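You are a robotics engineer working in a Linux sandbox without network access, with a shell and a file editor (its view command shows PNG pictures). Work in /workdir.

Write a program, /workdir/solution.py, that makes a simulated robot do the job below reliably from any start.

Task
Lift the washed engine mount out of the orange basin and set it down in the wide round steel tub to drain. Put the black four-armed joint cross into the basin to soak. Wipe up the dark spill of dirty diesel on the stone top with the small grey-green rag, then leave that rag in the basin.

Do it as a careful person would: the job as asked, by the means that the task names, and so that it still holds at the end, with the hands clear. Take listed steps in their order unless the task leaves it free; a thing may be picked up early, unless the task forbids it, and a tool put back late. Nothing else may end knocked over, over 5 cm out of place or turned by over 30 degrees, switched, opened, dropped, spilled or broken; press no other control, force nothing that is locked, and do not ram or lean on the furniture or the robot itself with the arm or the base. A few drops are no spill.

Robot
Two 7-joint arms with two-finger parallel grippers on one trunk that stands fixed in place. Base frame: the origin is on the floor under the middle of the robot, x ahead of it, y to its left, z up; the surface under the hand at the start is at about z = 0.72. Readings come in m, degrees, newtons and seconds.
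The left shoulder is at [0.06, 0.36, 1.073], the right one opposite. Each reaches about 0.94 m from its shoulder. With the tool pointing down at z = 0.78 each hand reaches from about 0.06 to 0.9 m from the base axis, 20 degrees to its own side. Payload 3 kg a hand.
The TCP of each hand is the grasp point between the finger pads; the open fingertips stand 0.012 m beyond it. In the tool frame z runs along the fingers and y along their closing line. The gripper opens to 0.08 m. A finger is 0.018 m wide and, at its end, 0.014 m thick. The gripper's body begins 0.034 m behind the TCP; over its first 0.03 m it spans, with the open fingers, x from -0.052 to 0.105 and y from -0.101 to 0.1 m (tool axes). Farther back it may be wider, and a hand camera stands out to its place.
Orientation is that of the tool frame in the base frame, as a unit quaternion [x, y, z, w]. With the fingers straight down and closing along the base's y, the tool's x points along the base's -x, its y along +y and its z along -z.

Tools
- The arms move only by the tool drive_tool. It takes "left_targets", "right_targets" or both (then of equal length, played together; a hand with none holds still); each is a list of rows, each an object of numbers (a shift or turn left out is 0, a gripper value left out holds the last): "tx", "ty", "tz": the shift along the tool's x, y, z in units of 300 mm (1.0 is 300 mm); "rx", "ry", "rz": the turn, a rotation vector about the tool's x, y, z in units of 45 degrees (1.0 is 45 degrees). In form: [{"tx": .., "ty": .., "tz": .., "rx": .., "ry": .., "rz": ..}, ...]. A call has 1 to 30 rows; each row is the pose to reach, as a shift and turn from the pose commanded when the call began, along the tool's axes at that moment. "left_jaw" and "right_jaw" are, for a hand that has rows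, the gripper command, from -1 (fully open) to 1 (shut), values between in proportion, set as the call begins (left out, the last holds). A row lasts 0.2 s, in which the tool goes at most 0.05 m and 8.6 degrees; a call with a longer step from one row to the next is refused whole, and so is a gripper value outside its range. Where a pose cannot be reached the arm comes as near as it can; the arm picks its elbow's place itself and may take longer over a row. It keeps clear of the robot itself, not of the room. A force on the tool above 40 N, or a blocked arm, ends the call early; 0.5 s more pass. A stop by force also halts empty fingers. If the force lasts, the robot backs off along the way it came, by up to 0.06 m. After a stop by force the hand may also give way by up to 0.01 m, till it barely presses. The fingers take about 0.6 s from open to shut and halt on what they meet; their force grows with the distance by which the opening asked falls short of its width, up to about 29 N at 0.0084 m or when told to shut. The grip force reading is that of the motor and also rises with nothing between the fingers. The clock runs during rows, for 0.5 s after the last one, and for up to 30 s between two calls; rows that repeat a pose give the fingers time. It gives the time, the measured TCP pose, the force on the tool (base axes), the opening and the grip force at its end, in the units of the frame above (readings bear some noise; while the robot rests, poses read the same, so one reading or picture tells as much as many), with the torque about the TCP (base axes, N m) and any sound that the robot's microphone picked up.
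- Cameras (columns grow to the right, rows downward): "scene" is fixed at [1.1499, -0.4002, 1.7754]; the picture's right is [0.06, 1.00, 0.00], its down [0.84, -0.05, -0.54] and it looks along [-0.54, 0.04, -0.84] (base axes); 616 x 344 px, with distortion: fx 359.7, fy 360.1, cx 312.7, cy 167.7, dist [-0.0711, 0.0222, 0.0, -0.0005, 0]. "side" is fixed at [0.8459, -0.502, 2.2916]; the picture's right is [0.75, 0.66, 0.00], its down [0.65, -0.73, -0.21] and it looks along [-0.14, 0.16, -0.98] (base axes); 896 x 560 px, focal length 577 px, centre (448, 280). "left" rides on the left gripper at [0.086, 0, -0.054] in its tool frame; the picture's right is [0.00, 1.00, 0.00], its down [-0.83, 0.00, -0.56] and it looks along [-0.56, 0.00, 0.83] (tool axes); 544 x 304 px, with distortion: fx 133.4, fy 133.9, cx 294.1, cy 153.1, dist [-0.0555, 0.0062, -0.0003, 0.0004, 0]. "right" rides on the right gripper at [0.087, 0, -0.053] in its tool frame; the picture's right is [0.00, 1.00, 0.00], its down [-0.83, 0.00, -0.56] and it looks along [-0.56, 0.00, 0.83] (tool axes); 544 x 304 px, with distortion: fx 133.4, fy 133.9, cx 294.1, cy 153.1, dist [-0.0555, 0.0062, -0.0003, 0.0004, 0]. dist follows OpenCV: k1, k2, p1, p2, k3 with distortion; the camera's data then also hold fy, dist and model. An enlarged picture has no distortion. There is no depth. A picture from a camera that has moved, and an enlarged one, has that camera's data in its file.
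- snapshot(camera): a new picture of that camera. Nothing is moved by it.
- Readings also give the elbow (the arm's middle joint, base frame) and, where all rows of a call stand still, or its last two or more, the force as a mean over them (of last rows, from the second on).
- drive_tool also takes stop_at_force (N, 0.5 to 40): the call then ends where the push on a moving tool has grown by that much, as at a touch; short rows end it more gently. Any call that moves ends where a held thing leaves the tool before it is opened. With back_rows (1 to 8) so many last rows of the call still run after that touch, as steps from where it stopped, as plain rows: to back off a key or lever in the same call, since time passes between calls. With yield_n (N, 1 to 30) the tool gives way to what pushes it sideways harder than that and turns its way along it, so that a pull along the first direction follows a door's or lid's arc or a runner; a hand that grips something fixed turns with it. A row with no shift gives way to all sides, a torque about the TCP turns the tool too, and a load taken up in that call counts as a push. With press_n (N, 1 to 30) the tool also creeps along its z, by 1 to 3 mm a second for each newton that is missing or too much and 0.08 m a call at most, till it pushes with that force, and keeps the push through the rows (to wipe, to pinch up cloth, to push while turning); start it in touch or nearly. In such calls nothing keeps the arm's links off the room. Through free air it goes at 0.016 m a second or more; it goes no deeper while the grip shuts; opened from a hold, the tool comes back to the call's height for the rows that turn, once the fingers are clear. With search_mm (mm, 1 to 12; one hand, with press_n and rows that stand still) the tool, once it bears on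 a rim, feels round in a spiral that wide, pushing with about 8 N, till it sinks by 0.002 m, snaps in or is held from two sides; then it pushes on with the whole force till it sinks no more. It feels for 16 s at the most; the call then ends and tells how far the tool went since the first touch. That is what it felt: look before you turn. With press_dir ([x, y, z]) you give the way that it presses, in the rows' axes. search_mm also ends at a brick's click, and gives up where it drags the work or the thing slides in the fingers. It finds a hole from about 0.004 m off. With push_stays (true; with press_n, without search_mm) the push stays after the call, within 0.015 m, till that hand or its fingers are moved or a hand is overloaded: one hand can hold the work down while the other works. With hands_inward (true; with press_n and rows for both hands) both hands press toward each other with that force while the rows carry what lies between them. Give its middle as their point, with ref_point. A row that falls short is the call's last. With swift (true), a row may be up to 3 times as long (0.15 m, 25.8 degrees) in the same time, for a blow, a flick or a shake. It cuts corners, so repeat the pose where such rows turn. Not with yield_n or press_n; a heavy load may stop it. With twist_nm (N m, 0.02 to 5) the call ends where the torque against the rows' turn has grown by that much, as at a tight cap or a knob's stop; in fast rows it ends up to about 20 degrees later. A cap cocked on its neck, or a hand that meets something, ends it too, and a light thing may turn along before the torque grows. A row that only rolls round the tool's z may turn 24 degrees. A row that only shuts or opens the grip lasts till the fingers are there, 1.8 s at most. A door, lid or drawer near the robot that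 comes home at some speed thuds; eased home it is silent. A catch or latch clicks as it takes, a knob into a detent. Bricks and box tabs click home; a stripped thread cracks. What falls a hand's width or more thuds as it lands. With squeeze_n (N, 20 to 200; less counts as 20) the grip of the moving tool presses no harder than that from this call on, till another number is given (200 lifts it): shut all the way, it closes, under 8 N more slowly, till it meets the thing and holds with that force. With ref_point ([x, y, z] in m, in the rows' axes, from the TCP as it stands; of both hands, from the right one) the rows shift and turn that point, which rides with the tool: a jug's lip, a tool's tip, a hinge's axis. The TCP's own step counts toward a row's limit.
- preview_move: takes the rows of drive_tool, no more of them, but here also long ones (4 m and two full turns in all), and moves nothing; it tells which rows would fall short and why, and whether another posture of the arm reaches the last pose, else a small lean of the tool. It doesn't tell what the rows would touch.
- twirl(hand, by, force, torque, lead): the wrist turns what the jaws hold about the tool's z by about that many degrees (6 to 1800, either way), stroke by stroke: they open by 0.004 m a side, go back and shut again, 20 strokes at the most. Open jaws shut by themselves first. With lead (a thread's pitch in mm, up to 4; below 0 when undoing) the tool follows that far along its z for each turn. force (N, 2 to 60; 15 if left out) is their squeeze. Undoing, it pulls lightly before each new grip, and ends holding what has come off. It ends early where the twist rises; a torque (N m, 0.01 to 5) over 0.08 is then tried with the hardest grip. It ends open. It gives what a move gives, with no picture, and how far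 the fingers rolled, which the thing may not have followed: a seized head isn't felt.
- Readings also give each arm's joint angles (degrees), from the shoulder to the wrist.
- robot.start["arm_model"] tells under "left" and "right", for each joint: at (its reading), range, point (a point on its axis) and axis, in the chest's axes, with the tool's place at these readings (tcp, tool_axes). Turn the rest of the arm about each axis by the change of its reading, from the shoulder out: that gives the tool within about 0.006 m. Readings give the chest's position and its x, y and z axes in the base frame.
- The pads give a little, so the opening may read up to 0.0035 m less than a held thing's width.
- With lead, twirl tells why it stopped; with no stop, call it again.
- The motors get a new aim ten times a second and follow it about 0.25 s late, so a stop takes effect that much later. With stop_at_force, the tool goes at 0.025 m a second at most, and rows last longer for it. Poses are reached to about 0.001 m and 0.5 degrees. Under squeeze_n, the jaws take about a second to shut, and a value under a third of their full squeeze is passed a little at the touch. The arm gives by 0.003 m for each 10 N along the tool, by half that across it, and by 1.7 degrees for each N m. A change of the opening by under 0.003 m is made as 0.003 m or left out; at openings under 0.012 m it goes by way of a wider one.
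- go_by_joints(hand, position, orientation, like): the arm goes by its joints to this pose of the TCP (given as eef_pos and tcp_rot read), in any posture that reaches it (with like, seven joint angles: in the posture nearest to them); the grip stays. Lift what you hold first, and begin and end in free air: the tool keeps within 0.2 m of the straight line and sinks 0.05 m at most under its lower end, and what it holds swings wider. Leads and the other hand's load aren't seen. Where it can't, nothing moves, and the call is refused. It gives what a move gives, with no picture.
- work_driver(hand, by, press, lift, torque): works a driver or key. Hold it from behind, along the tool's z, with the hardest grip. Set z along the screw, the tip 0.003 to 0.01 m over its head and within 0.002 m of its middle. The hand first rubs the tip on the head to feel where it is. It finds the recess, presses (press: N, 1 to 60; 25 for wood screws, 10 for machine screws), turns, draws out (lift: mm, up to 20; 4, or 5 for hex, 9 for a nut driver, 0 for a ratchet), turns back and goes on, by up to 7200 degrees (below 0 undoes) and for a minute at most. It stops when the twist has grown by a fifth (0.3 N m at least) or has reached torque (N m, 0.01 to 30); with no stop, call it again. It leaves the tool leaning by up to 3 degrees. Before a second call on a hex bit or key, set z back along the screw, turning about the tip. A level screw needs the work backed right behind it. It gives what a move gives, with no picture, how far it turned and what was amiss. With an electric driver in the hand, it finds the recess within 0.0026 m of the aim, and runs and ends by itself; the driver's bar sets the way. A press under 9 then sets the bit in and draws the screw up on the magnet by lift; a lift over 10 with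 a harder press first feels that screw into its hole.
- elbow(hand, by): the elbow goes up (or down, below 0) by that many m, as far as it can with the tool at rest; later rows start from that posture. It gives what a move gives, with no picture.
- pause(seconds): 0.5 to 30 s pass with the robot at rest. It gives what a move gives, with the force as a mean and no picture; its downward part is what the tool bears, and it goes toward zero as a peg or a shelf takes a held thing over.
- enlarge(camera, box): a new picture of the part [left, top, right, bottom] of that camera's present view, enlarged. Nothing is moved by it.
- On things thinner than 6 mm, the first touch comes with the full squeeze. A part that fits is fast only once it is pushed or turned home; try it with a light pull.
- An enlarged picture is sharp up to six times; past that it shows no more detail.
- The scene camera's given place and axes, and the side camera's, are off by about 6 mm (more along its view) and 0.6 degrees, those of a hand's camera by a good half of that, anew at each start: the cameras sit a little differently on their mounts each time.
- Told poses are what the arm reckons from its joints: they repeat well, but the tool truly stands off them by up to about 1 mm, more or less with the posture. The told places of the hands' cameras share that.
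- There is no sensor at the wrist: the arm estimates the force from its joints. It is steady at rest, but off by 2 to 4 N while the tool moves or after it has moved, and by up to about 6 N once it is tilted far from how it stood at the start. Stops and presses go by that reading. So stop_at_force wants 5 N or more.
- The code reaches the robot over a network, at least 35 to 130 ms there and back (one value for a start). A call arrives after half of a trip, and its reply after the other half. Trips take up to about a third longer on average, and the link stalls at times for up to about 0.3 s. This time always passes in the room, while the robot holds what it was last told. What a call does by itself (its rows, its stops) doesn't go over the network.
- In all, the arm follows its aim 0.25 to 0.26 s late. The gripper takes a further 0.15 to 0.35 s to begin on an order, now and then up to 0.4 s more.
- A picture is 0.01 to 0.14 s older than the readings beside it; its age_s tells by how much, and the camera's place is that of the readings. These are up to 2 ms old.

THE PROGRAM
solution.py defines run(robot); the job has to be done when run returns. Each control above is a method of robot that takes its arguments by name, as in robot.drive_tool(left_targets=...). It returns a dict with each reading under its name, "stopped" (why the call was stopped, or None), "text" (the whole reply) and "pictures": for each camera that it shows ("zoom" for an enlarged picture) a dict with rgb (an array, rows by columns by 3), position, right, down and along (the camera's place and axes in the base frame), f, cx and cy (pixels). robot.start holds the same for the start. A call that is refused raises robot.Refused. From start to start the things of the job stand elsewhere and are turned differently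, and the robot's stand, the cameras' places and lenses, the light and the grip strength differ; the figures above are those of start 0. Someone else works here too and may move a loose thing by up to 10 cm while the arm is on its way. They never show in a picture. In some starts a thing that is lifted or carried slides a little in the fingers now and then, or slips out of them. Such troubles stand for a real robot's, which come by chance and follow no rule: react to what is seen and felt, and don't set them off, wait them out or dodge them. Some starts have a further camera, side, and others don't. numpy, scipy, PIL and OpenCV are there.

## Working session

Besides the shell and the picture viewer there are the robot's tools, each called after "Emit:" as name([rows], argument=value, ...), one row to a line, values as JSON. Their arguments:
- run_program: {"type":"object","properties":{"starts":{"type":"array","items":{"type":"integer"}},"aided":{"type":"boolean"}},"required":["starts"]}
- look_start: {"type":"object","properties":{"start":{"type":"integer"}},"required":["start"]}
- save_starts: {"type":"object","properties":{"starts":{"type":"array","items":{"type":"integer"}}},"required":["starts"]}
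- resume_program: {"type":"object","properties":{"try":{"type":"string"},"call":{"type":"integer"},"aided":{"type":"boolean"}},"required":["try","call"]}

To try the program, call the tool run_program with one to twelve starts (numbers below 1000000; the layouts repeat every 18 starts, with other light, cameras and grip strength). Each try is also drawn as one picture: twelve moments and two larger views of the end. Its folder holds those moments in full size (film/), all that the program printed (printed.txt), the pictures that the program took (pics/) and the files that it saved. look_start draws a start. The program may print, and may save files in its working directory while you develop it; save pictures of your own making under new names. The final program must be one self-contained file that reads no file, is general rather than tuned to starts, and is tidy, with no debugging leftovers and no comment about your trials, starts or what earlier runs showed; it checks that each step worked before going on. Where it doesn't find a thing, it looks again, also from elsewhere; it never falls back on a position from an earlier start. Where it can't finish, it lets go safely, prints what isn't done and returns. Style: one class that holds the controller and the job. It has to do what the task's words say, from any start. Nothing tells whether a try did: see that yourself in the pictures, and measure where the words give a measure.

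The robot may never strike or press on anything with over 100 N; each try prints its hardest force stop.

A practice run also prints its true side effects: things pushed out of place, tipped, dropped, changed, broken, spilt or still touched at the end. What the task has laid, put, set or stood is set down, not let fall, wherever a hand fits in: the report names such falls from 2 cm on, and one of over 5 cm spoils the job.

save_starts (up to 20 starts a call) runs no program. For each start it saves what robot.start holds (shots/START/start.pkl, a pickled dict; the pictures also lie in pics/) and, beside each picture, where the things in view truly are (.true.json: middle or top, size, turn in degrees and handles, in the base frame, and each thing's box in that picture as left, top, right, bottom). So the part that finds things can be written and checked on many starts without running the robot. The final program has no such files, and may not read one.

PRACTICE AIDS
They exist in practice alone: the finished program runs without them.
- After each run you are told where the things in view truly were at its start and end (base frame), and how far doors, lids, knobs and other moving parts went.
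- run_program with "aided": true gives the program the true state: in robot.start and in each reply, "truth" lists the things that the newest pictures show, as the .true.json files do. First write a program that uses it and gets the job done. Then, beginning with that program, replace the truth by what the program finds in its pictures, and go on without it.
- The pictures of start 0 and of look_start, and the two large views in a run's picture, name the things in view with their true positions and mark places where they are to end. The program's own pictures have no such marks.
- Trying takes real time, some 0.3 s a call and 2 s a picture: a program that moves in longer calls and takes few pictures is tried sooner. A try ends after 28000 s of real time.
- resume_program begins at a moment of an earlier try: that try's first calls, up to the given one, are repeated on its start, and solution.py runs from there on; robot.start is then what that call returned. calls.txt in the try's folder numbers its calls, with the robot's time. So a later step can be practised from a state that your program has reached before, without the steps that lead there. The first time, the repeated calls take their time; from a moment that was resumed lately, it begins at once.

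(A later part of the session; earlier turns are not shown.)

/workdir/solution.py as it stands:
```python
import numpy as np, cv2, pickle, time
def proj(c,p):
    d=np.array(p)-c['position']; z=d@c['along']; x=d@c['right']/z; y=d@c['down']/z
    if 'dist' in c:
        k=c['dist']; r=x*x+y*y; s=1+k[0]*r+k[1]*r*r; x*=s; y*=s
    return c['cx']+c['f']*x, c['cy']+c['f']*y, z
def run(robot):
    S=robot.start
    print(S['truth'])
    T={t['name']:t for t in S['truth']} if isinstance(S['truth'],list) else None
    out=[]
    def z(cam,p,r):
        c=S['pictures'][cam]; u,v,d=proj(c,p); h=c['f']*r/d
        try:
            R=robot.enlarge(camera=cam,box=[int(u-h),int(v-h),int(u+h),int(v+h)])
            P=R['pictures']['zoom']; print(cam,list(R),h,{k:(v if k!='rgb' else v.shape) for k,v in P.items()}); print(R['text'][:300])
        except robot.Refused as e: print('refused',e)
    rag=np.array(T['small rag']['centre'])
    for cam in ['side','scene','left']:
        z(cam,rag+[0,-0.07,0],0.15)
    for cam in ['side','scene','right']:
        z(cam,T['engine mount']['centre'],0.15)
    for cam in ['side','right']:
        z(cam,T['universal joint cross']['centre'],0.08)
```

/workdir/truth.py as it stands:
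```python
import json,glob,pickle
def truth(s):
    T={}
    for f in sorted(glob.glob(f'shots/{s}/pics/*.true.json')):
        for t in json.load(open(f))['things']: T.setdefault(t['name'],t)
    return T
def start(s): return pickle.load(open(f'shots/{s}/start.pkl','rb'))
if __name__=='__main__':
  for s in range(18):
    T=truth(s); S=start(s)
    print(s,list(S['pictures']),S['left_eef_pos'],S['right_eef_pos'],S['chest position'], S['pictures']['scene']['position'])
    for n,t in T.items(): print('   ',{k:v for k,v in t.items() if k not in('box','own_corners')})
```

View /workdir/v/a.png

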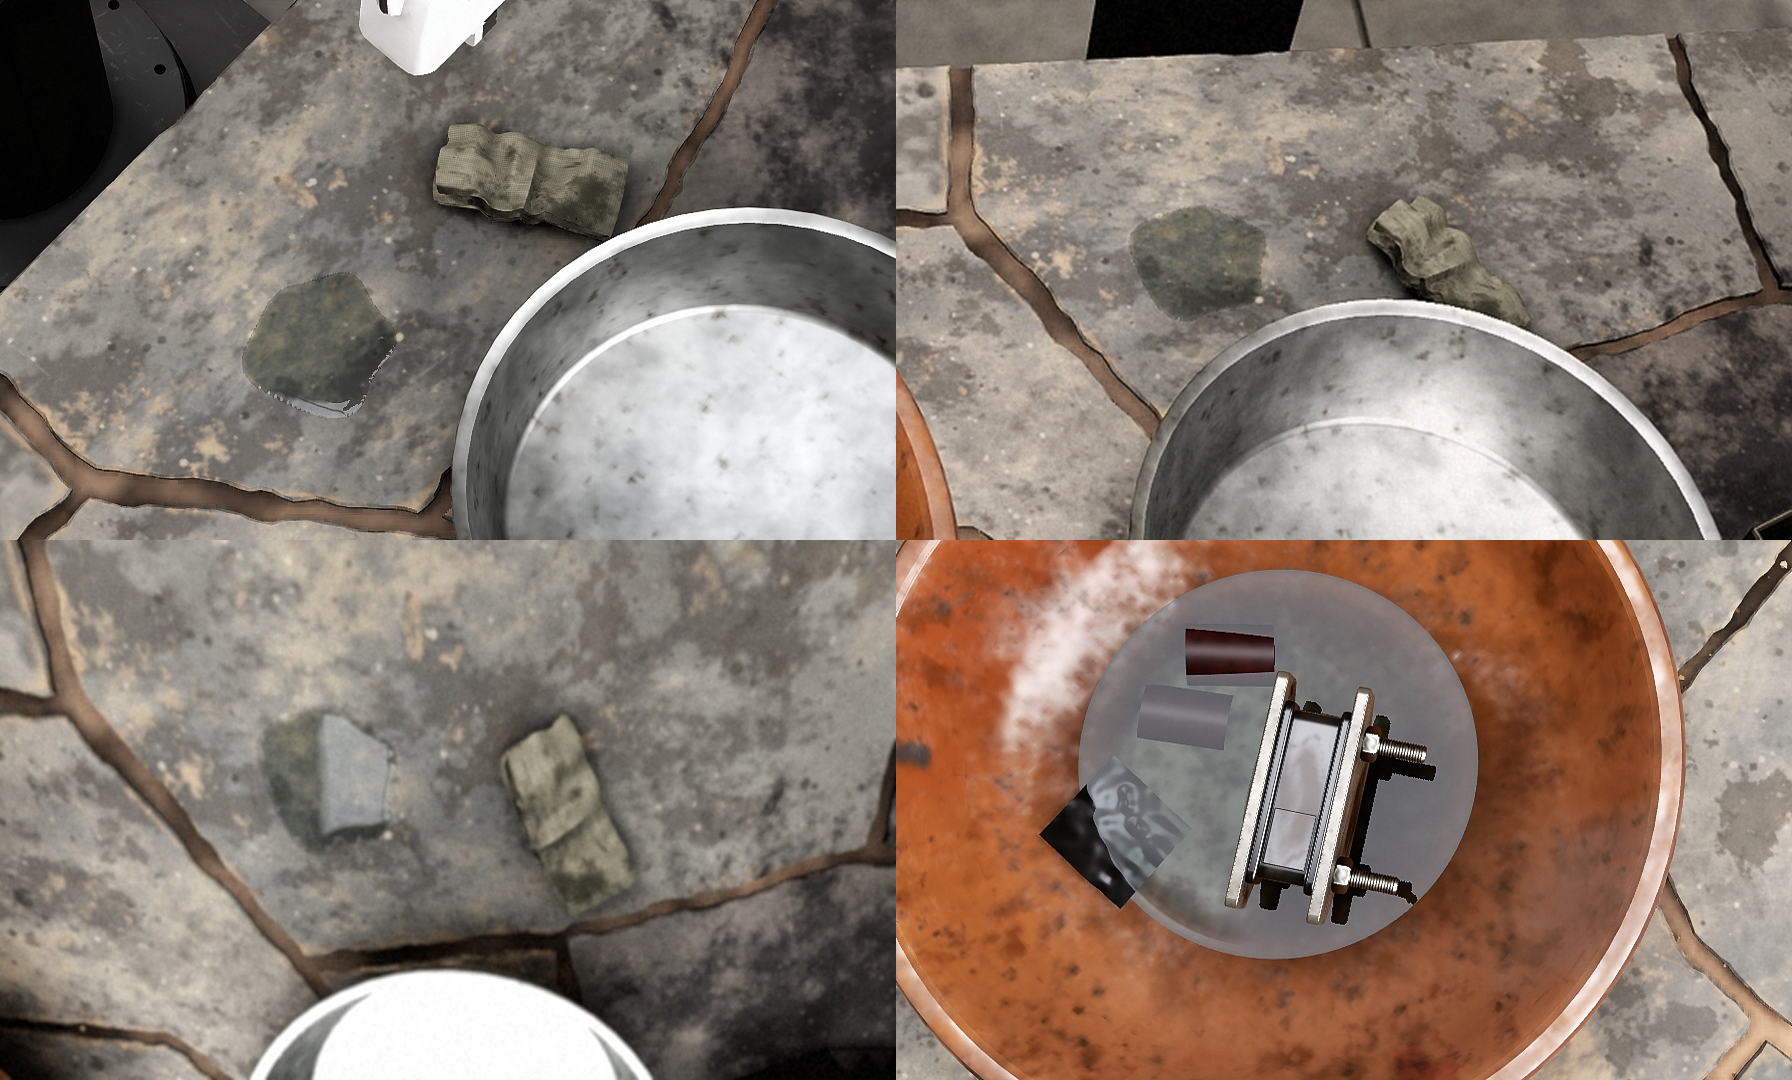

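View /workdir/v/b.png

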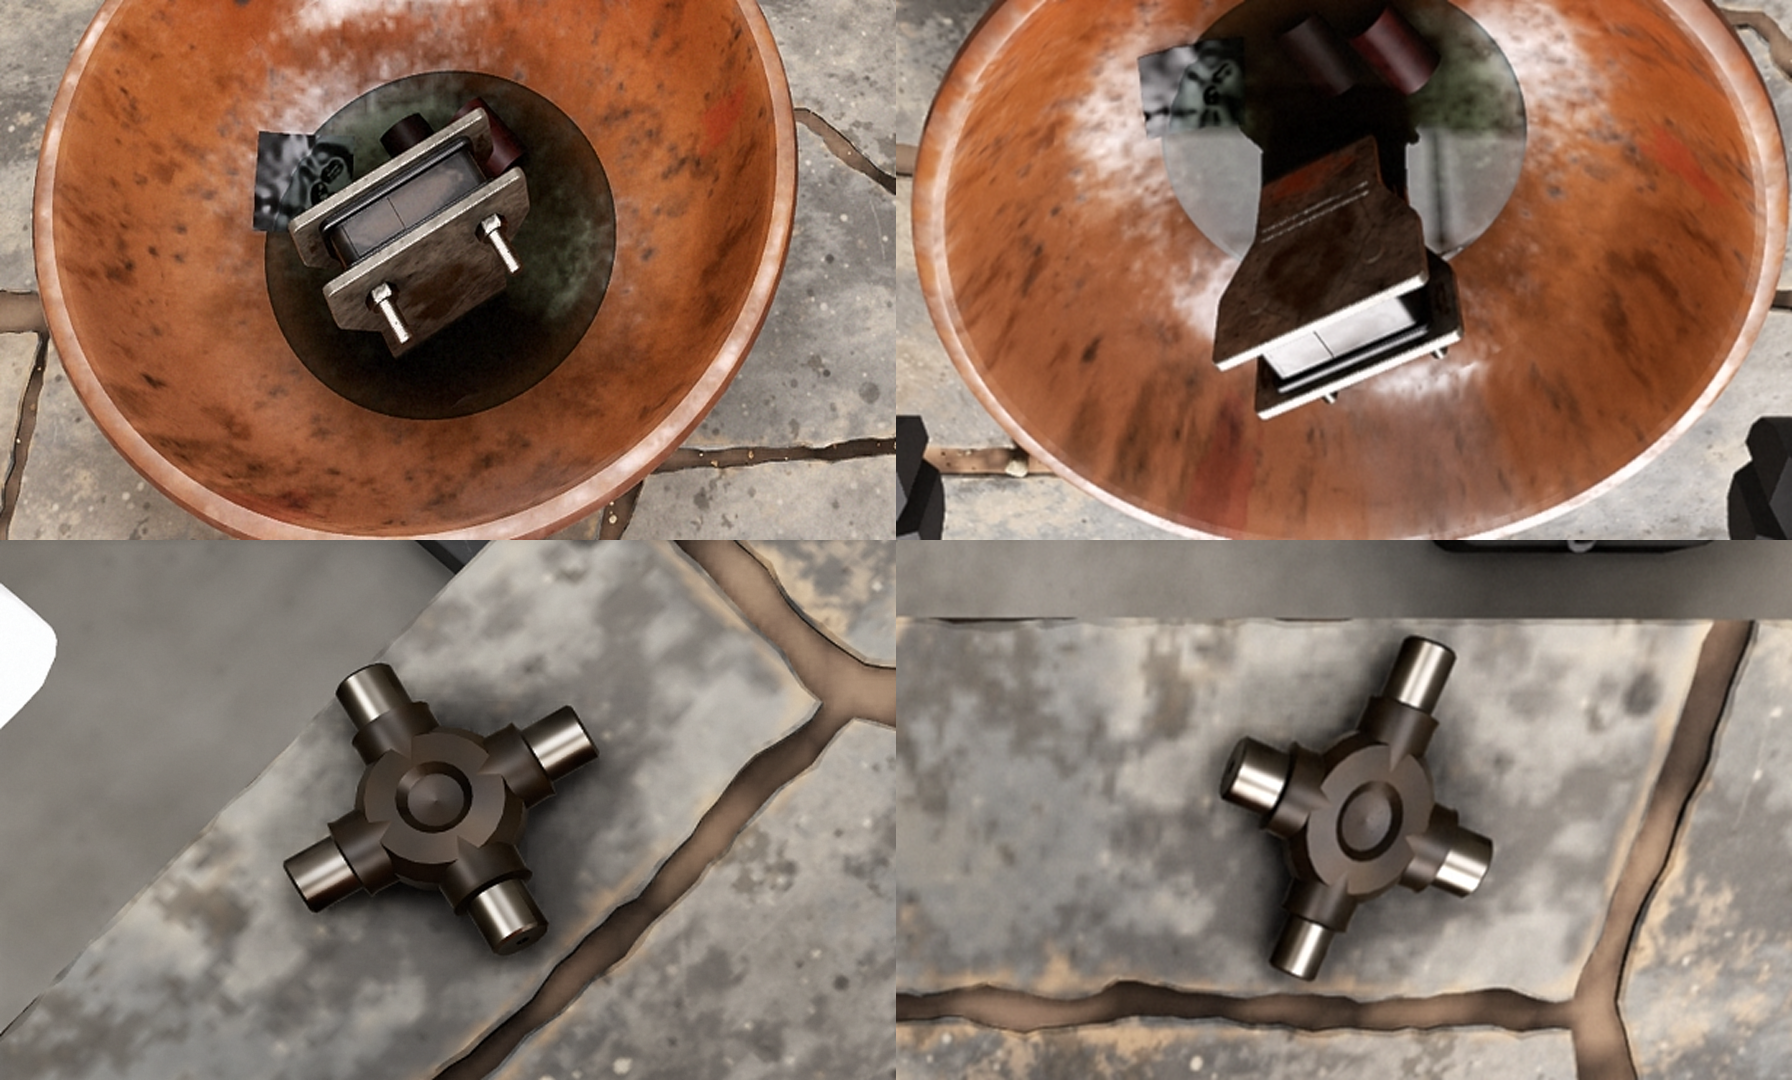

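```bash
cd /workdir; cat > dev.py <<'E'
import json,cv2,numpy as np,glob
def load(f):
    f=f.replace('.png','').replace('.json','')
    c=json.load(open(f+'.json'))
    c={k:(np.array(v) if isinstance(v,list) else v) for k,v in c.items()}
    c['rgb']=cv2.imread(f+'.png')[:,:,::-1].copy()
    return c
def proj(c,P):
    d=np.asarray(P,float)-c['position']; z=d@c['along']; zz=np.maximum(z,1e-3); x=d@c['right']/zz; y=d@c['down']/zz
    if 'dist' in c:
        k1,k2,p1,p2,k3=c['dist']; r=np.minimum(x*x+y*y,9); s=1+k1*r+k2*r*r+k3*r**3
        x,y=x*s+2*p1*x*y+p2*(r+2*x*x), y*s+p1*(r+2*y*y)+2*p2*x*y
    return np.stack([c['cx']+c['f']*x, c['cy']+c.get('fy',c['f'])*y],-1)
def ortho(c,ctr,z,half,res,yaw=0):
    # rows: +x down, cols: +y right
    n=int(round(half/res)); a=np.arange(-n,n+1)*res
    U,V=np.meshgrid(a,a,indexing='ij'); cs,sn=np.cos(np.radians(yaw)),np.sin(np.radians(yaw))
    P=np.stack([ctr[0]+cs*U-sn*V,ctr[1]+sn*U+cs*V,np.full_like(U,z)],-1)
    uv=proj(c,P).astype(np.float32)
    return cv2.remap(c['rgb'],uv[...,0]-.5,uv[...,1]-.5,cv2.INTER_LINEAR)
def grid(im,res,step=0.01):
    im=im.copy(); n=im.shape[0]//2; s=step/res
    for k in range(-int(n/s),int(n/s)+1):
        i=int(round(n+k*s)); col=(255,255,0) if k==0 else ((0,255,255) if k%5==0 else (0,255,0))
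        im[i,::4]=col; im[::4,i]=col
    return im
def sheet(ims,cols,path):
    h=max(i.shape[0] for i in ims); w=max(i.shape[1] for i in ims)
    rows=(len(ims)+cols-1)//cols; S=np.zeros((rows*h,cols*w,3),np.uint8)
    for k,i in enumerate(ims):
        if i.ndim==2: i=np.dstack([i]*3)
        S[k//cols*h:k//cols*h+i.shape[0],k%cols*w:k%cols*w+i.shape[1]]=i
    cv2.imwrite(path,S[:,:,::-1])
def label(im,t):
    im=np.ascontiguousarray(im); cv2.putText(im,str(t),(3,14),0,0.5,(0,0,0),3); cv2.putText(im,str(t),(3,14),0,0.5,(255,255,0),1); return im
E
python3 -c "
from dev import *
P=[load(f'runs/004_start0/pics/00{i}_zoom') for i in range(1,9)]
ims=[grid(ortho(P[i],(0.738,-0.517),0.862,0.1,0.0004,30),0.0004) for i in (3,4,5)]
ims+=[grid(ortho(P[i],(0.352,-0.368),0.735,0.06,0.00024,163),0.00024) for i in (6,7)]
ims+=[grid(ortho(P[0],(0.472,-0.03),0.722,0.125,0.0005,0),0.0005)]
sheet(ims,3,'v/a.png')
"
python3 - <<'E'
from truth import *
for s in list(range(18,36))+[1000,500001]:
    T=truth(s);T0=truth(s%18)
    print(s,[ (n[:4],T[n]['centre']==T0[n]['centre']) for n in ['engine mount','catch tub','universal joint cross','wash basin','small rag'] if n in T], start(s)['right_eef_pos'],start(s)['pictures']['scene']['position'])
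E
```

```text
18 [('engi', True), ('catc', True), ('univ', True), ('wash', True), ('smal', True)] [0.3788, -0.4704, 1.1206] [ 0.8302 -1.0568  1.6089]
19 [('engi', True), ('catc', True), ('univ', True), ('wash', True), ('smal', True)] [0.4349, -0.4586, 1.099] [ 0.9959 -1.0978  2.0672]
20 [('engi', True), ('catc', True), ('univ', True), ('wash', True), ('smal', True)] [0.3667, -0.3975, 1.1393] [ 1.219  -0.6945  1.6216]
21 [('engi', True), ('catc', True), ('univ', True), ('wash', True), ('smal', True)] [0.3318, -0.5092, 1.1455] [ 1.3957 -0.7607  1.9255]
22 [('engi', True), ('catc', True), ('univ', True), ('wash', True), ('smal', True)] [0.3876, -0.5424, 1.1499] [ 0.9921 -0.837   1.809 ]
23 [('engi', True), ('catc', True), ('univ', True), ('wash', True), ('smal', True)] [0.4295, -0.5084, 1.0938] [ 0.8474 -0.7817  1.6958]
24 [('engi', True), ('catc', True), ('univ', True), ('wash', True), ('smal', True)] [0.422, -0.4726, 1.0688] [ 0.7402 -1.0196  1.7611]
25 [('engi', True), ('catc', True), ('univ', True), ('wash', True), ('smal', True)] [0.399, -0.334, 1.116] [0.9972 0.589  1.8366]
26 [('engi', True), ('catc', True), ('univ', True), ('wash', True), ('smal', True)] [0.4553, -0.3798, 1.1359] [ 0.6723 -0.8737  1.789 ]
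27 [('engi', True), ('catc', True), ('univ', True), ('wash', True), ('smal', True)] [0.3166, -0.4409, 1.1289] [ 0.7844 -1.0364  1.748 ]
28 [('engi', True), ('catc', True), ('univ', True), ('wash', True), ('smal', True)] [0.4363, -0.5378, 1.0729] [ 1.0219 -0.6534  1.7746]
29 [('engi', True), ('catc', True), ('univ', True), ('wash', True), ('smal', True)] [0.3526, -0.501, 1.127] [1.1332 0.1493 1.4394]
30 [('engi', True), ('catc', True), ('univ', True), ('wash', True), ('smal', True)] [0.4343, -0.4674, 1.1176] [ 1.3863 -0.7622  1.8945]
31 [('engi', True), ('catc', True), ('univ', True), ('wash', True), ('smal', True)] [0.4129, -0.475, 1.0778] [ 1.0356 -0.7123  1.7431]
32 [('engi', True), ('catc', True), ('univ', True), ('wash', True), ('smal', True)] [0.4321, -0.4922, 1.0876] [0.8701 0.2408 1.5789]
33 [('engi', True), ('catc', True), ('univ', True), ('wash', True), ('smal', True)] [0.4318, -0.4157, 1.0825] [ 1.3684 -0.3457  1.5131]
34 [('engi', True), ('catc', True), ('univ', True), ('wash', True), ('smal', True)] [0.4158, -0.4672, 1.164] [ 1.0288 -0.7798  1.7334]
35 [('engi', True), ('catc', True), ('univ', True), ('wash', True), ('smal', True)] [0.3578, -0.5353, 1.1657] [ 0.9957 -0.7459  1.7386]
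1000 [('engi', True), ('catc', True), ('univ', True), ('wash', True), ('smal', True)] [0.3329, -0.514, 1.1622] [ 1.2344 -0.135   1.5571]
500001 [('engi', True), ('catc', True), ('univ', True), ('wash', True), ('smal', True)] [0.4085, -0.4985, 1.1778] [ 1.3306 -0.1445  1.5446]
```

View /workdir/v/a.png

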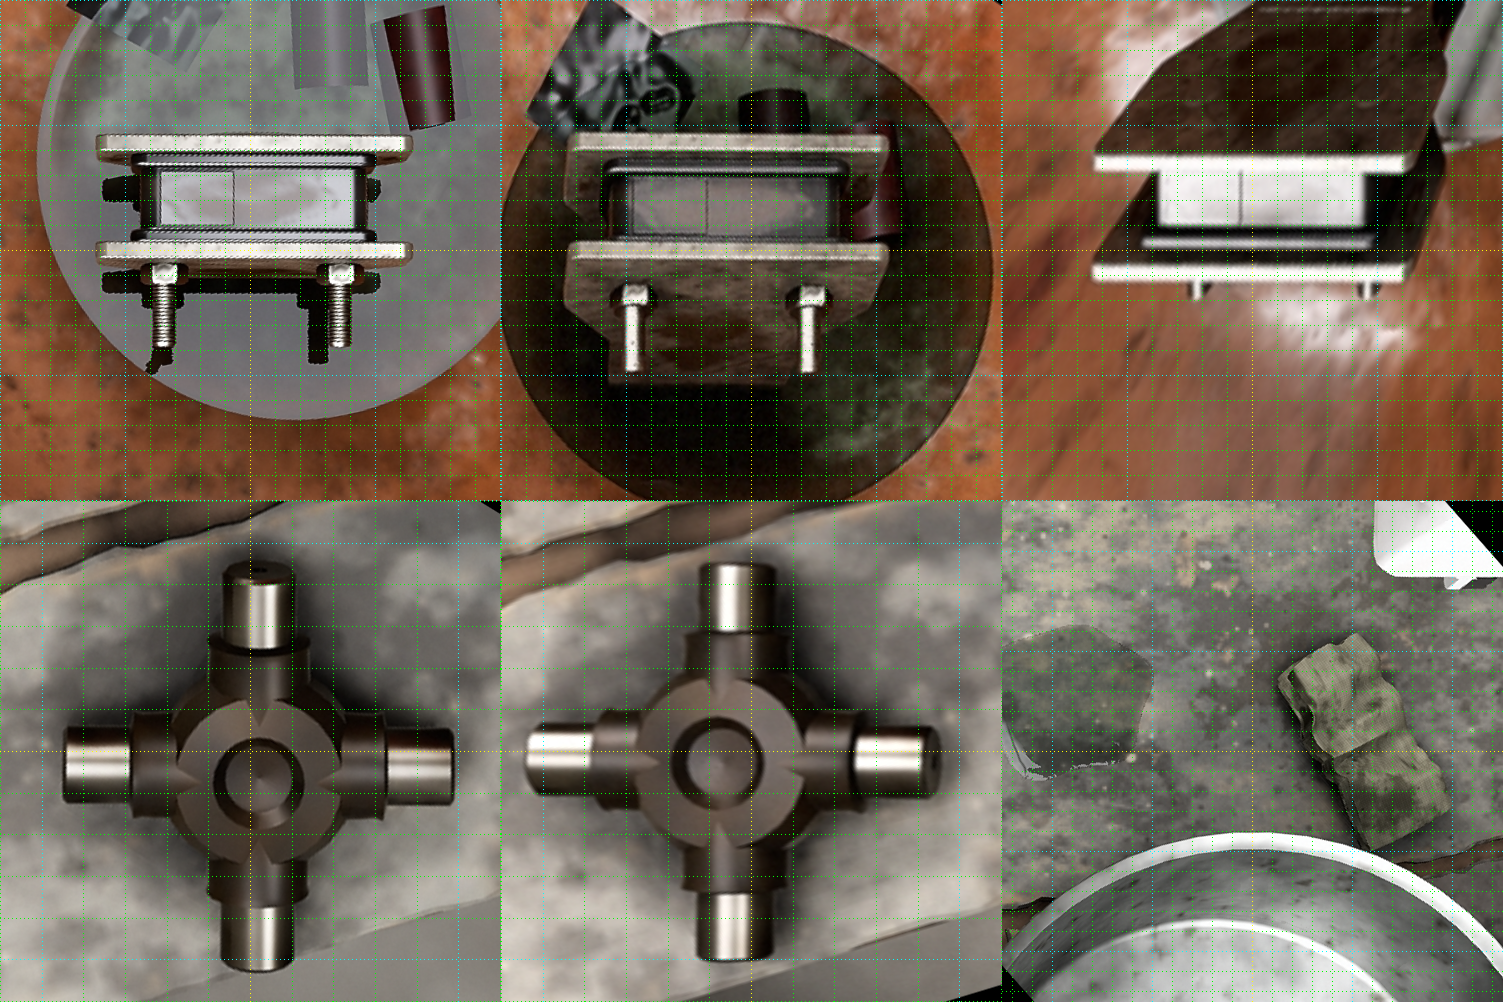

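```bash
cd /workdir; cat > lab.py <<'E'
import numpy as np, cv2, pickle, time
from scipy.spatial.transform import Rotation as Rot
def proj(c,p):
    d=np.array(p)-c['position']; z=d@c['along']; x=d@c['right']/z; y=d@c['down']/z
    if 'dist' in c:
        k=c['dist']; r=x*x+y*y; s=1+k[0]*r+k[1]*r*r; x*=s; y*=s
    return c['cx']+c['f']*x, c['cy']+c['f']*y, z
def down(yaw,tilt=0):
    return Rot.from_euler('z',yaw,degrees=True)*Rot.from_euler('y',-tilt,degrees=True)*Rot.from_quat([0,1,0,0])
def U(a): return np.array([np.cos(np.radians(a)),np.sin(np.radians(a)),0])
class Lab:
    def __init__(s,robot):
        s.r=robot; s.S=dict(robot.start); s.cams=dict(robot.start.get('pictures',{})); s.T={}; s.n=0; s.take(robot.start)
    def take(s,R):
        for t in R.get('truth',[]) or []: s.T[t['name']]=t
        s.S.update({k:v for k,v in R.items()})
        for k,v in R.get('pictures',{}).items(): s.cams[k]=v
        return R
    def pose(s,h='right'): return np.array(s.S[h+'_eef_pos']),Rot.from_quat(s.S[h+'_tcp_rot'])
    def rows(s,way,h='right',step=0.04,turn=7.5):
        p0,R0=s.pose(h); p,R=p0,R0; out=[]
        for q,Q in way:
            q=np.array(q,float); Q=R if Q is None else Q
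            w=(R.inv()*Q).as_rotvec(); n=max(1,int(np.ceil(max(np.linalg.norm(q-p)/step,np.degrees(np.linalg.norm(w))/turn))))
            for i in range(1,n+1):
                t=R0.inv().apply(p+(q-p)*i/n-p0)/0.3; r=(R0.inv()*R*Rot.from_rotvec(w*i/n)).as_rotvec(degrees=True)/45
                out.append(dict(zip(('tx','ty','tz','rx','ry','rz'),map(float,[*t,*r]))))
            p,R=q,Q
        return out
    def say(s,tag,h='right'):
        S=s.S; print(f"{tag:12s} t={S['time']:.1f} p={S[h+'_eef_pos']} F={S[h+'_wrist_force']} Tq={S[h+'_torque']} o={S[h+'_opening']} g={S[h+'_finger_force']} stop={S['stopped']}")
    def go(s,way,h='right',step=0.04,jaw=None,tag='',**kw):
        if jaw is not None: kw[h+'_jaw']=jaw
        R=s.take(s.r.drive_tool(**{h+'_targets':s.rows(way,h,step)},**kw)); s.say(tag,h); return R
    def jaw(s,j,n=5,h='right',tag='jaw',**kw):
        R=s.take(s.r.drive_tool(**{h+'_targets':[{'tx':0.}]*n,h+'_jaw':j},**kw)); s.say(tag,h); return R
    def zoom(s,cam,p,r):
        if cam in('left','right'):
            P,R=s.pose(cam); c=dict(s.cams[cam]); c.update(position=P+R.apply([0.087,0,-0.053]),right=R.apply([0,1,0]),down=R.apply([-.827,0,-.562]),along=R.apply([-.562,0,.827]))
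        else: c=s.cams[cam]
        u,v,d=proj(c,p); h=c['f']*r/d
        try: return s.take(s.r.enlarge(camera=cam,box=[int(u-h),int(v-h),int(u+h),int(v+h)]))['pictures']['zoom']
        except s.r.Refused as e: print('refused',e)
E
cat > exp1.py <<'E'
def run(robot):
    L=Lab(robot); T=L.T
    R=L.go([([0.35,0.35,1.15],down(0))],'left',tag='park'); print(R['text']); print(list(R), list(R.get('pictures',{})))
    m=T['engine mount']; c=np.array(m['centre'])-0.017*U(m['yaw']-90); Q=down(m['yaw']-180)
    tub=np.array(T['catch tub']['centre']); basin=np.array(T['wash basin']['centre']); x=dict(T['universal joint cross']); rag=dict(T['small rag'])
    for yaw in (-60,0,40):
      for xy in ((0.83,-0.08),(0.80,-0.62),(0.88,-0.05)):
        R=robot.preview_move(right_targets=L.rows([([*xy,0.98],down(yaw)),([*xy,0.84],None)],step=1,turn=400)); print(yaw,xy,{k:v for k,v in R.items() if k!='truth'})
    L.go([([c[0],c[1],0.95],Q)],tag='hover')
    L.zoom('right',[c[0],c[1],0.86],0.1)
    L.go([([c[0],c[1],0.842],Q)],step=0.02,tag='down')
    L.jaw(1)
    L.take(robot.pause(seconds=0.5)); L.say('pause')
    L.go([([c[0],c[1],1.02],Q)],step=0.02,tag='lift')
    L.take(robot.pause(seconds=0.5)); L.say('pause')
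    L.take(robot.snapshot(camera='right'))
    L.go([([tub[0],tub[1],1.02],down(0))],step=0.025,tag='carry')
    L.go([([tub[0],tub[1],0.865],down(0))],step=0.025,tag='lower')
    L.go([([tub[0],tub[1],0.82],down(0))],step=0.005,tag='touch',stop_at_force=8)
    L.take(robot.pause(seconds=0.5)); L.say('pause')
    L.jaw(-1)
    L.go([([tub[0],tub[1],0.98],down(0))],step=0.025,tag='up')
    L.take(robot.snapshot(camera='right'))
    c=np.array(x['centre']); yaw=(x['yaw']+45+45)%90-45; Q=down(yaw)
    L.go([([c[0],c[1],0.98],Q),([c[0],c[1],0.83],Q)],tag='hover')
    L.zoom('right',c,0.1)
    L.go([([c[0],c[1],0.736],Q)],step=0.02,tag='down')
    L.jaw(1)
    L.go([([c[0],c[1],0.93],Q)],step=0.02,tag='lift')
    L.take(robot.pause(seconds=0.5)); L.say('pause')
    L.take(robot.snapshot(camera='right'))
    b=basin+[0.04,0,0]
    L.go([([b[0],b[1],0.93],down(0))],step=0.03,tag='carry')
    L.go([([b[0],b[1],0.77],down(0))],step=0.02,tag='lower')
    L.go([([b[0],b[1],0.72],down(0))],step=0.005,tag='touch',stop_at_force=6)
    L.jaw(-0.6)
    L.go([([b[0],b[1],0.95],down(0))],step=0.03,tag='up')
    L.zoom('right',basin,0.15)
    L.zoom('side',basin,0.15)
E
cat lab.py exp1.py > solution.py
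```

```text
(no output)
```

Emit:
run_program(starts=[1], aided=true)

```text
start 1: the program ran to its end; ended at 56 s after 39 calls; force stops 0; side effects: none; picture: runs/005_start1/film.png
truly, at the start (base frame, m): engine mount middle [0.617, -0.685, 0.793], turned 120.0 degrees; catch tub middle [0.716, -0.238, 0.76], turned 82.0 degrees; universal joint cross middle [0.428, -0.315, 0.733], turned 40.0 degrees; wash basin middle [0.57, -0.688, 0.789], turned -90.0 degrees; small rag middle [0.422, -0.025, 0.729], its own corners [[0.389, -0.065, 0.72], [0.391, -0.065, 0.72], [0.39, -0.066, 0.723], [0.39, -0.062, 0.728]], 23% lying open; mount bracket middle [0.55, 0.079, 0.745], turned -90.0 degrees
truly, at the end (base frame, m): engine mount middle [0.717, -0.221, 0.793], turned 180.0 degrees; catch tub middle [0.716, -0.238, 0.76], turned 82.0 degrees; universal joint cross middle [0.509, -0.261, 0.733], turned 34.0 degrees; wash basin middle [0.57, -0.688, 0.789], turned -90.0 degrees; small rag middle [0.422, -0.025, 0.729], its own corners [[0.389, -0.065, 0.72], [0.391, -0.065, 0.72], [0.39, -0.066, 0.723], [0.39, -0.062, 0.728]], 23% lying open; emery paper middle [0.508, -0.66, 0.734], its own corners [[0.501, -0.689, 0.724], [0.539, -0.657, 0.724], [0.514, -0.631, 0.724], [0.476, -0.663, 0.73]], 85% lying open; wash rag middle [0.529, -0.778, 0.733], its own corners [[0.5, -0.806, 0.75], [0.562, -0.808, 0.74], [0.559, -0.748, 0.724], [0.498, -0.747, 0.729]], 95% lying open; pebble middle [0.955, -0.766, 0.724], turned -71.0 degrees; pebble middle [0.95, -0.827, 0.725], turned 53.0 degrees; big rag middle [0.48, 0.733, 0.956], its own corners [[0.397, 0.733, 0.945], [0.396, 0.733, 0.945], [0.395, 0.734, 0.946], [0.397,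 0.734, 0.949]], 21% lying open
=None
pause        t=12.5 p=[0.6024, -0.6927, 0.843] F=[0.6, -1.9, -0.1] Tq=[0.13, 0.16, 0.1] o=0.0499 g=28.5 stop=None
lift         t=15.7 p=[0.602, -0.6929, 1.0196] F=[0.7, -1.8, -19.0] Tq=[0.21, 0.02, 0.05] o=0.0499 g=28.7 stop=None
pause        t=16.9 p=[0.6022, -0.6935, 1.0202] F=[0.3, -1.4, -18.5] Tq=[0.13, -0.11, 0.0] o=0.0499 g=28.9 stop=None
carry        t=21.5 p=[0.7152, -0.2376, 1.0202] F=[-0.1, -1.8, -18.0] Tq=[0.01, 0.05, 0.07] o=0.0499 g=28.6 stop=None
lower        t=24.3 p=[0.7144, -0.2371, 0.8645] F=[0.4, -1.2, -18.3] Tq=[0.04, 0.09, 0.17] o=0.0499 g=28.8 stop=None
touch        t=26.2 p=[0.7157, -0.2377, 0.8431] F=[0.1, -1.7, -17.1] Tq=[0.16, -0.07, 0.15] o=0.0499 g=28.9 stop=stopped in row 6 (right hand): the force on the tool changed by as much as was asked; the commanded pose now lies on the row's line, as far along as the tool got
pause        t=27.3 p=[0.7159, -0.2378, 0.8431] F=[0.0, -1.7, -17.4] Tq=[0.16, -0.07, 0.13] o=0.0499 g=29.1 stop=None
jaw          t=29.4 p=[0.7158, -0.2378, 0.8431] F=[1.7, -0.5, -0.1] Tq=[0.06, 0.15, 0.24] o=0.08 g=0.0 stop=None
up           t=31.2 p=[0.7149, -0.2372, 0.9807] F=[-0.3, -0.2, -1.6] Tq=[-0.05, -0.1, -0.05] o=0.08 g=0.0 stop=None
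hover        t=34.6 p=[0.4284, -0.3163, 0.8298] F=[1.0, -1.4, -0.3] Tq=[0.22, 0.06, 0.15] o=0.08 g=0.1 stop=None
down         t=36.4 p=[0.4281, -0.315, 0.7358] F=[-0.4, 0.0, 1.8] Tq=[0.11, -0.02, 0.11] o=0.08 g=0.2 stop=None
jaw          t=39.0 p=[0.4282, -0.315, 0.7357] F=[-0.5, -0.2, 1.5] Tq=[0.13, -0.04, 0.11] o=0.0 g=22.2 stop=None
lift         t=41.6 p=[0.4286, -0.3147, 0.9303] F=[0.2, -0.9, -1.7] Tq=[0.13, -0.08, -0.09] o=0.0 g=22.1 stop=None
pause        t=42.9 p=[0.4284, -0.3147, 0.93] F=[0.2, -1.0, -1.5] Tq=[0.14, -0.12, -0.08] o=0.0 g=21.3 stop=None
carry        t=46.6 p=[0.6109, -0.6882, 0.929] F=[-0.7, -2.3, -0.4] Tq=[0.22, -0.05, 0.19] o=0.0 g=21.8 stop=None
lower        t=48.9 p=[0.6115, -0.6882, 0.7706] F=[0.3, -1.0, 0.4] Tq=[0.0, 0.07, 0.14] o=0.0 g=21.2 stop=None
touch        t=51.5 p=[0.6098, -0.6889, 0.7361] F=[0.4, -1.0, 0.9] Tq=[-0.09, 0.06, 0.27] o=0.0 g=21.6 stop=stopped in row 10 (right hand): the force on the tool changed by as much as was asked; the commanded pose now lies on the row's line, as far along as the tool got
jaw          t=53.7 p=[0.6101, -0.6878, 0.7363] F=[1.2, -2.0, -0.7] Tq=[0.25, 0.08, -0.05] o=0.0643 g=0.1 stop=None
up           t=55.9 p=[0.6096, -0.6888, 0.949] F=[2.0, -1.0, 0.2] Tq=[0.03, 0.3, 0.25] o=0.0643 g=0.0 stop=None
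```

```bash
cd /workdir; head -c 6000 runs/005_start1/printed.txt; ls runs/005_start1/pics | grep png
```

```text
park         t=2.8 p=[0.3497, 0.3498, 1.1503] F=[-1.8, 0.3, -0.4] Tq=[0.05, -0.19, -0.03] o=0.08 g=0.1 stop=None
time: 2.8
left_eef_pos: [0.3497, 0.3498, 1.1503]
left_tcp_rot: [0.0, 1.0, -0.002, 0.001]
left_wrist_force: [-1.8, 0.3, -0.4]
left_torque: [0.05, -0.19, -0.03]
left_opening: 0.08
left_finger_force: 0.1
left_joint angles: [17.8, -51.7, -11.7, 149.5, -9.0, 81.5, 11.8]
left_elbow: [-0.1231, 0.4362, 1.3321]
right_eef_pos: [0.3569, -0.4222, 1.1748]
right_tcp_rot: [0.0, 1.0, 0.0, -0.001]
right_wrist_force: [1.7, -1.1, 0.1]
right_torque: [0.08, 0.26, 0.08]
right_opening: 0.08
right_finger_force: 0.1
right_joint angles: [-4.9, -47.4, -5.0, 144.4, -3.7, 83.0, -7.8]
right_elbow: [-0.1172, -0.352, 1.3471]
left joints allow a turn about the tool's z of: [270.0, -180.0]
chest position: [0.0001, -0.0002, 1.073]
chest axes: [[1.0, 0.0001, -0.0001], [-0.0001, 1.0, 0.0002], [0.0001, -0.0002, 1.0]]
['stopped', 'text', 'time', 'left_eef_pos', 'left_tcp_rot', 'left_wrist_force', 'left_torque', 'left_opening', 'left_finger_force', 'left_joint angles', 'left_elbow', 'right_eef_pos', 'right_tcp_rot', 'right_wrist_force', 'right_torque', 'right_opening', 'right_finger_force', 'right_joint angles', 'right_elbow', "left joints allow a turn about the tool's z of", 'chest position', 'chest axes', 'truth', 'pictures'] []
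-60 (0.83, -0.08) {'stopped': None, 'text': 'right hand would fall short: row 1, 2 (row 1: the arm is stretched; short by 0.025 m and 2.0 degrees; no clear posture reaches the last pose from here; it does with the tool turned by [15.0, -26.0, 0.0] degrees about the base axes)', 'right hand would fall short': 'row 1, 2 (row 1: the arm is stretched; short by 0.025 m and 2.0 degrees; no clear posture reaches the last pose from here; it does with the tool turned by [15.0, -26.0, 0.0] degrees about the base axes)', 'pictures': {}}
-60 (0.8, -0.62) {'stopped': None, 'text': 'every row is in reach', 'every row is in reach': '', 'pictures': {}}
-60 (0.88, -0.05) {'stopped': None, 'text': 'right hand would fall short: row 1, 2 (row 1: the arm is stretched; short by 0.09 m and 8.0 degrees; no clear posture reaches the last pose from here)', 'right hand would fall short': 'row 1, 2 (row 1: the arm is stretched; short by 0.09 m and 8.0 degrees; no clear posture reaches the last pose from here)', 'pictures': {}}
0 (0.83, -0.08) {'stopped': None, 'text': 'right hand would fall short: row 1, 2 (row 1: the arm is stretched; short by 0.025 m and 0.0 degrees; no clear posture reaches the last pose from here; it does with the tool turned by [21.0, -21.0, 0.0] degrees about the base axes)', 'right hand would fall short': 'row 1, 2 (row 1: the arm is stretched; short by 0.025 m and 0.0 degrees; no clear posture reaches the last pose from here; it does with the tool turned by [21.0, -21.0, 0.0] degrees about the base axes)', 'pictures': {}}
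0 (0.8, -0.62) {'stopped': None, 'text': 'every row is in reach', 'every row is in reach': '', 'pictures': {}}
0 (0.88, -0.05) {'stopped': None, 'text': 'right hand would fall short: row 1, 2 (row 1: the arm is stretched; short by 0.09 m and 0.0 degrees; no clear posture reaches the last pose from here)', 'right hand would fall short': 'row 1, 2 (row 1: the arm is stretched; short by 0.09 m and 0.0 degrees; no clear posture reaches the last pose from here)', 'pictures': {}}
40 (0.83, -0.08) {'stopped': None, 'text': 'right hand would fall short: row 1, 2 (row 1: the arm is stretched; short by 0.024 m and 2.0 degrees; no clear posture reaches the last pose from here; it does with the tool turned by [19.0, -23.0, 0.0] degrees about the base axes)', 'right hand would fall short': 'row 1, 2 (row 1: the arm is stretched; short by 0.024 m and 2.0 degrees; no clear posture reaches the last pose from here; it does with the tool turned by [19.0, -23.0, 0.0] degrees about the base axes)', 'pictures': {}}
40 (0.8, -0.62) {'stopped': None, 'text': 'every row is in reach', 'every row is in reach': '', 'pictures': {}}
40 (0.88, -0.05) {'stopped': None, 'text': 'right hand would fall short: row 1, 2 (row 1: the arm is stretched; short by 0.089 m and 5.0 degrees; no clear posture reaches the last pose from here)', 'right hand would fall short': 'row 1, 2 (row 1: the arm is stretched; short by 0.089 m and 5.0 degrees; no clear posture reaches the last pose from here)', 'pictures': {}}
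hover        t=7.1 p=[0.6025, -0.6937, 0.9498] F=[-0.5, -0.2, -1.1] Tq=[-0.06, 0.07, 0.1] o=0.08 g=0.0 stop=None
down         t=9.2 p=[0.6027, -0.6925, 0.8433] F=[1.0, -1.4, 0.6] Tq=[0.13, 0.15, 0.01] o=0.08 g=0.0 stop=None
jaw          t=11.4 p=[0.6024, -0.6927, 0.843] F=[0.4, -2.1, 0.0] Tq=[0.14, 0.16, 0.09] o=0.0499 g=28.9 stop=None
pause        t=12.5 p=[0.6024, -0.6927, 0.843] F=[0.6, -1.9, -0.1] Tq=[0.13, 0.16, 0.1] o=0.0499 g=28.5 stop=None
lift         t=15.7 p=[0.602, -0.6929, 1.0196] F=[0.7, -1.8, -19.0] Tq=[0.21, 0.02, 0.05] o=0.0499 g=28.7 stop=None
pause        t=16.9 p=[0.6022, -0.6935, 1.0202] F=[0.3, -1.4, -18.5] Tq=[0.13, -0.11, 0.0] o=0.0499 g=28.9 stop=None
carry        t=21.5 p=[0.7152, -0.2376, 1.0202] F=[-0.1, -1.8, -18.0] Tq=[0.01, 0.05, 0.07] o=0.0499 g=28.6 stop=None
lower        t=24.3 p=[0.7144, -0.2371, 0.8645] F=[0.4, -1.2, -18.3] Tq=[0.04, 0.09, 0.17] o=0.0499 g=28.8 stop=None
touch        t=26.2 p=[0.7157, -0.2377, 0.8431] F=[0.1, -1.7, -17.1] Tq=[0.16, -0.07, 0.15] o=0.0499 g=28.9 stop=stopped in row 6 (right hand): the force on the tool changed by as much as was asked; the commanded pose now lies on the row's line, as far along as the tool got
pause        t=27.3 p=[0.7159, -0.2378, 0.8431] F=[0.0, -1.7, -17.4] Tq=[0.16, -0.07, 0.13] o=0.0499 g=29.1 stop=None
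jaw          t=29.4 p=[0.7158, -0.2378, 0.8431] F=[1.7, -0.5, -0.1] Tq=[0.06, 0.15, 0.24] o=0.08 g=0.0 stop=None
up           t=31.2 p=[0.7149, -0.2372, 0.9807] F=[-0.3, -0.2, -1.6] Tq=[-0.05, -0.1, -0.05] o=0.08 g=0.0 stop=None
hover        t=34.6 p=[0.4284, -0.3163, 0.8298] F=[1.0, -1.4, -0.3] Tq=[0.22, 0.06, 0.15] o=0.08000_left.png
000_right.png
000_scene.png
000_side.png
013_zoom.png
020_right.png
029_right.png
032_zoom.png
038_right.png
046_zoom.png
047_zoom.png
```

View /workdir/runs/005_start1/film.png

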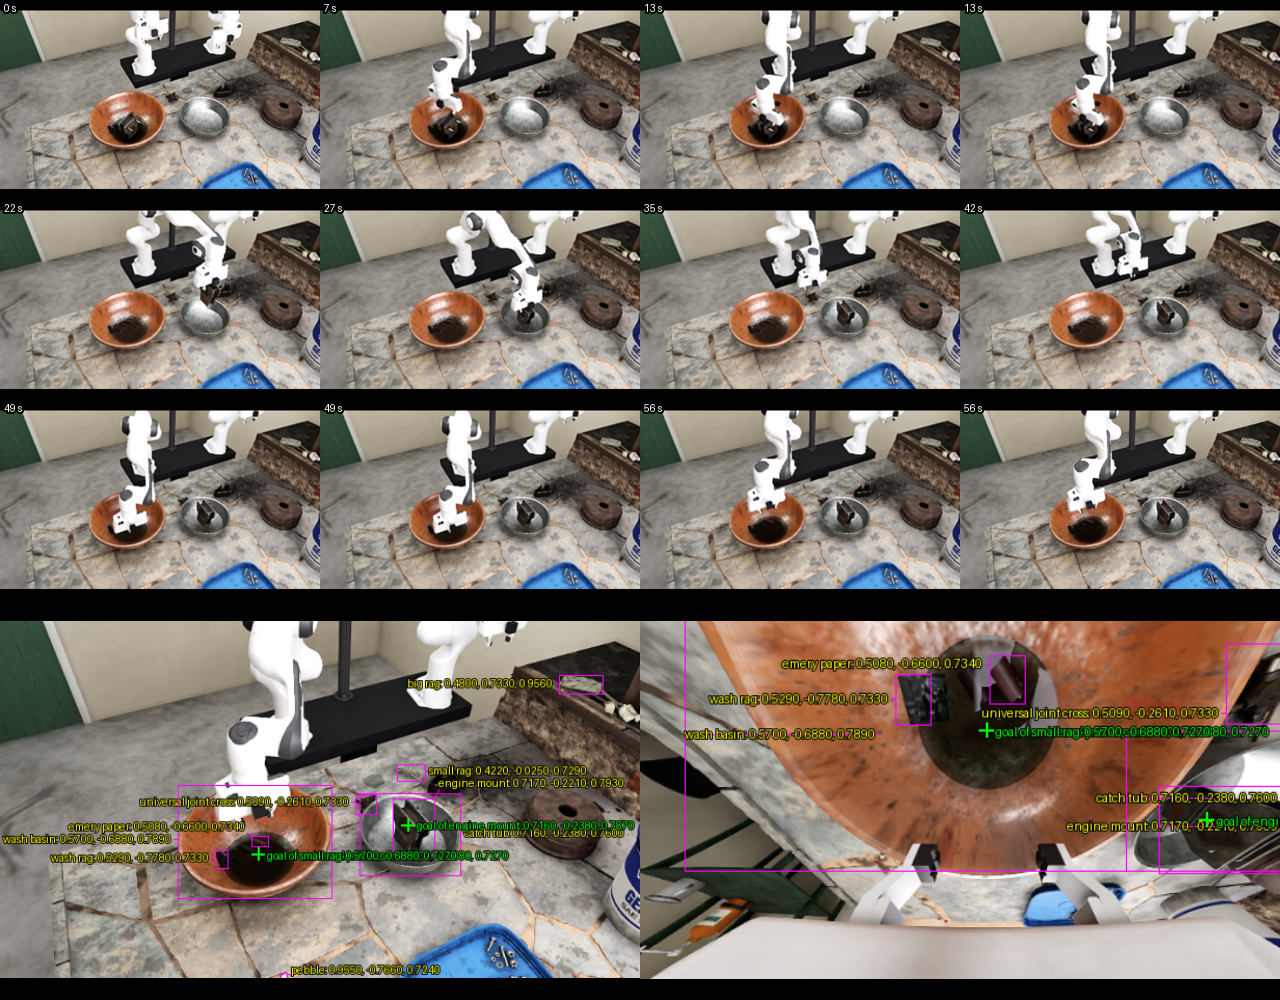

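```bash
cd /workdir; python3 -c "
from dev import *
ims=[label(load(f'runs/005_start1/pics/{n}')['rgb'],n) for n in ['013_zoom','020_right','029_right','032_zoom','038_right','046_zoom']]
sheet(ims,3,'v/a.png')
"
```

```text
(no output)
```

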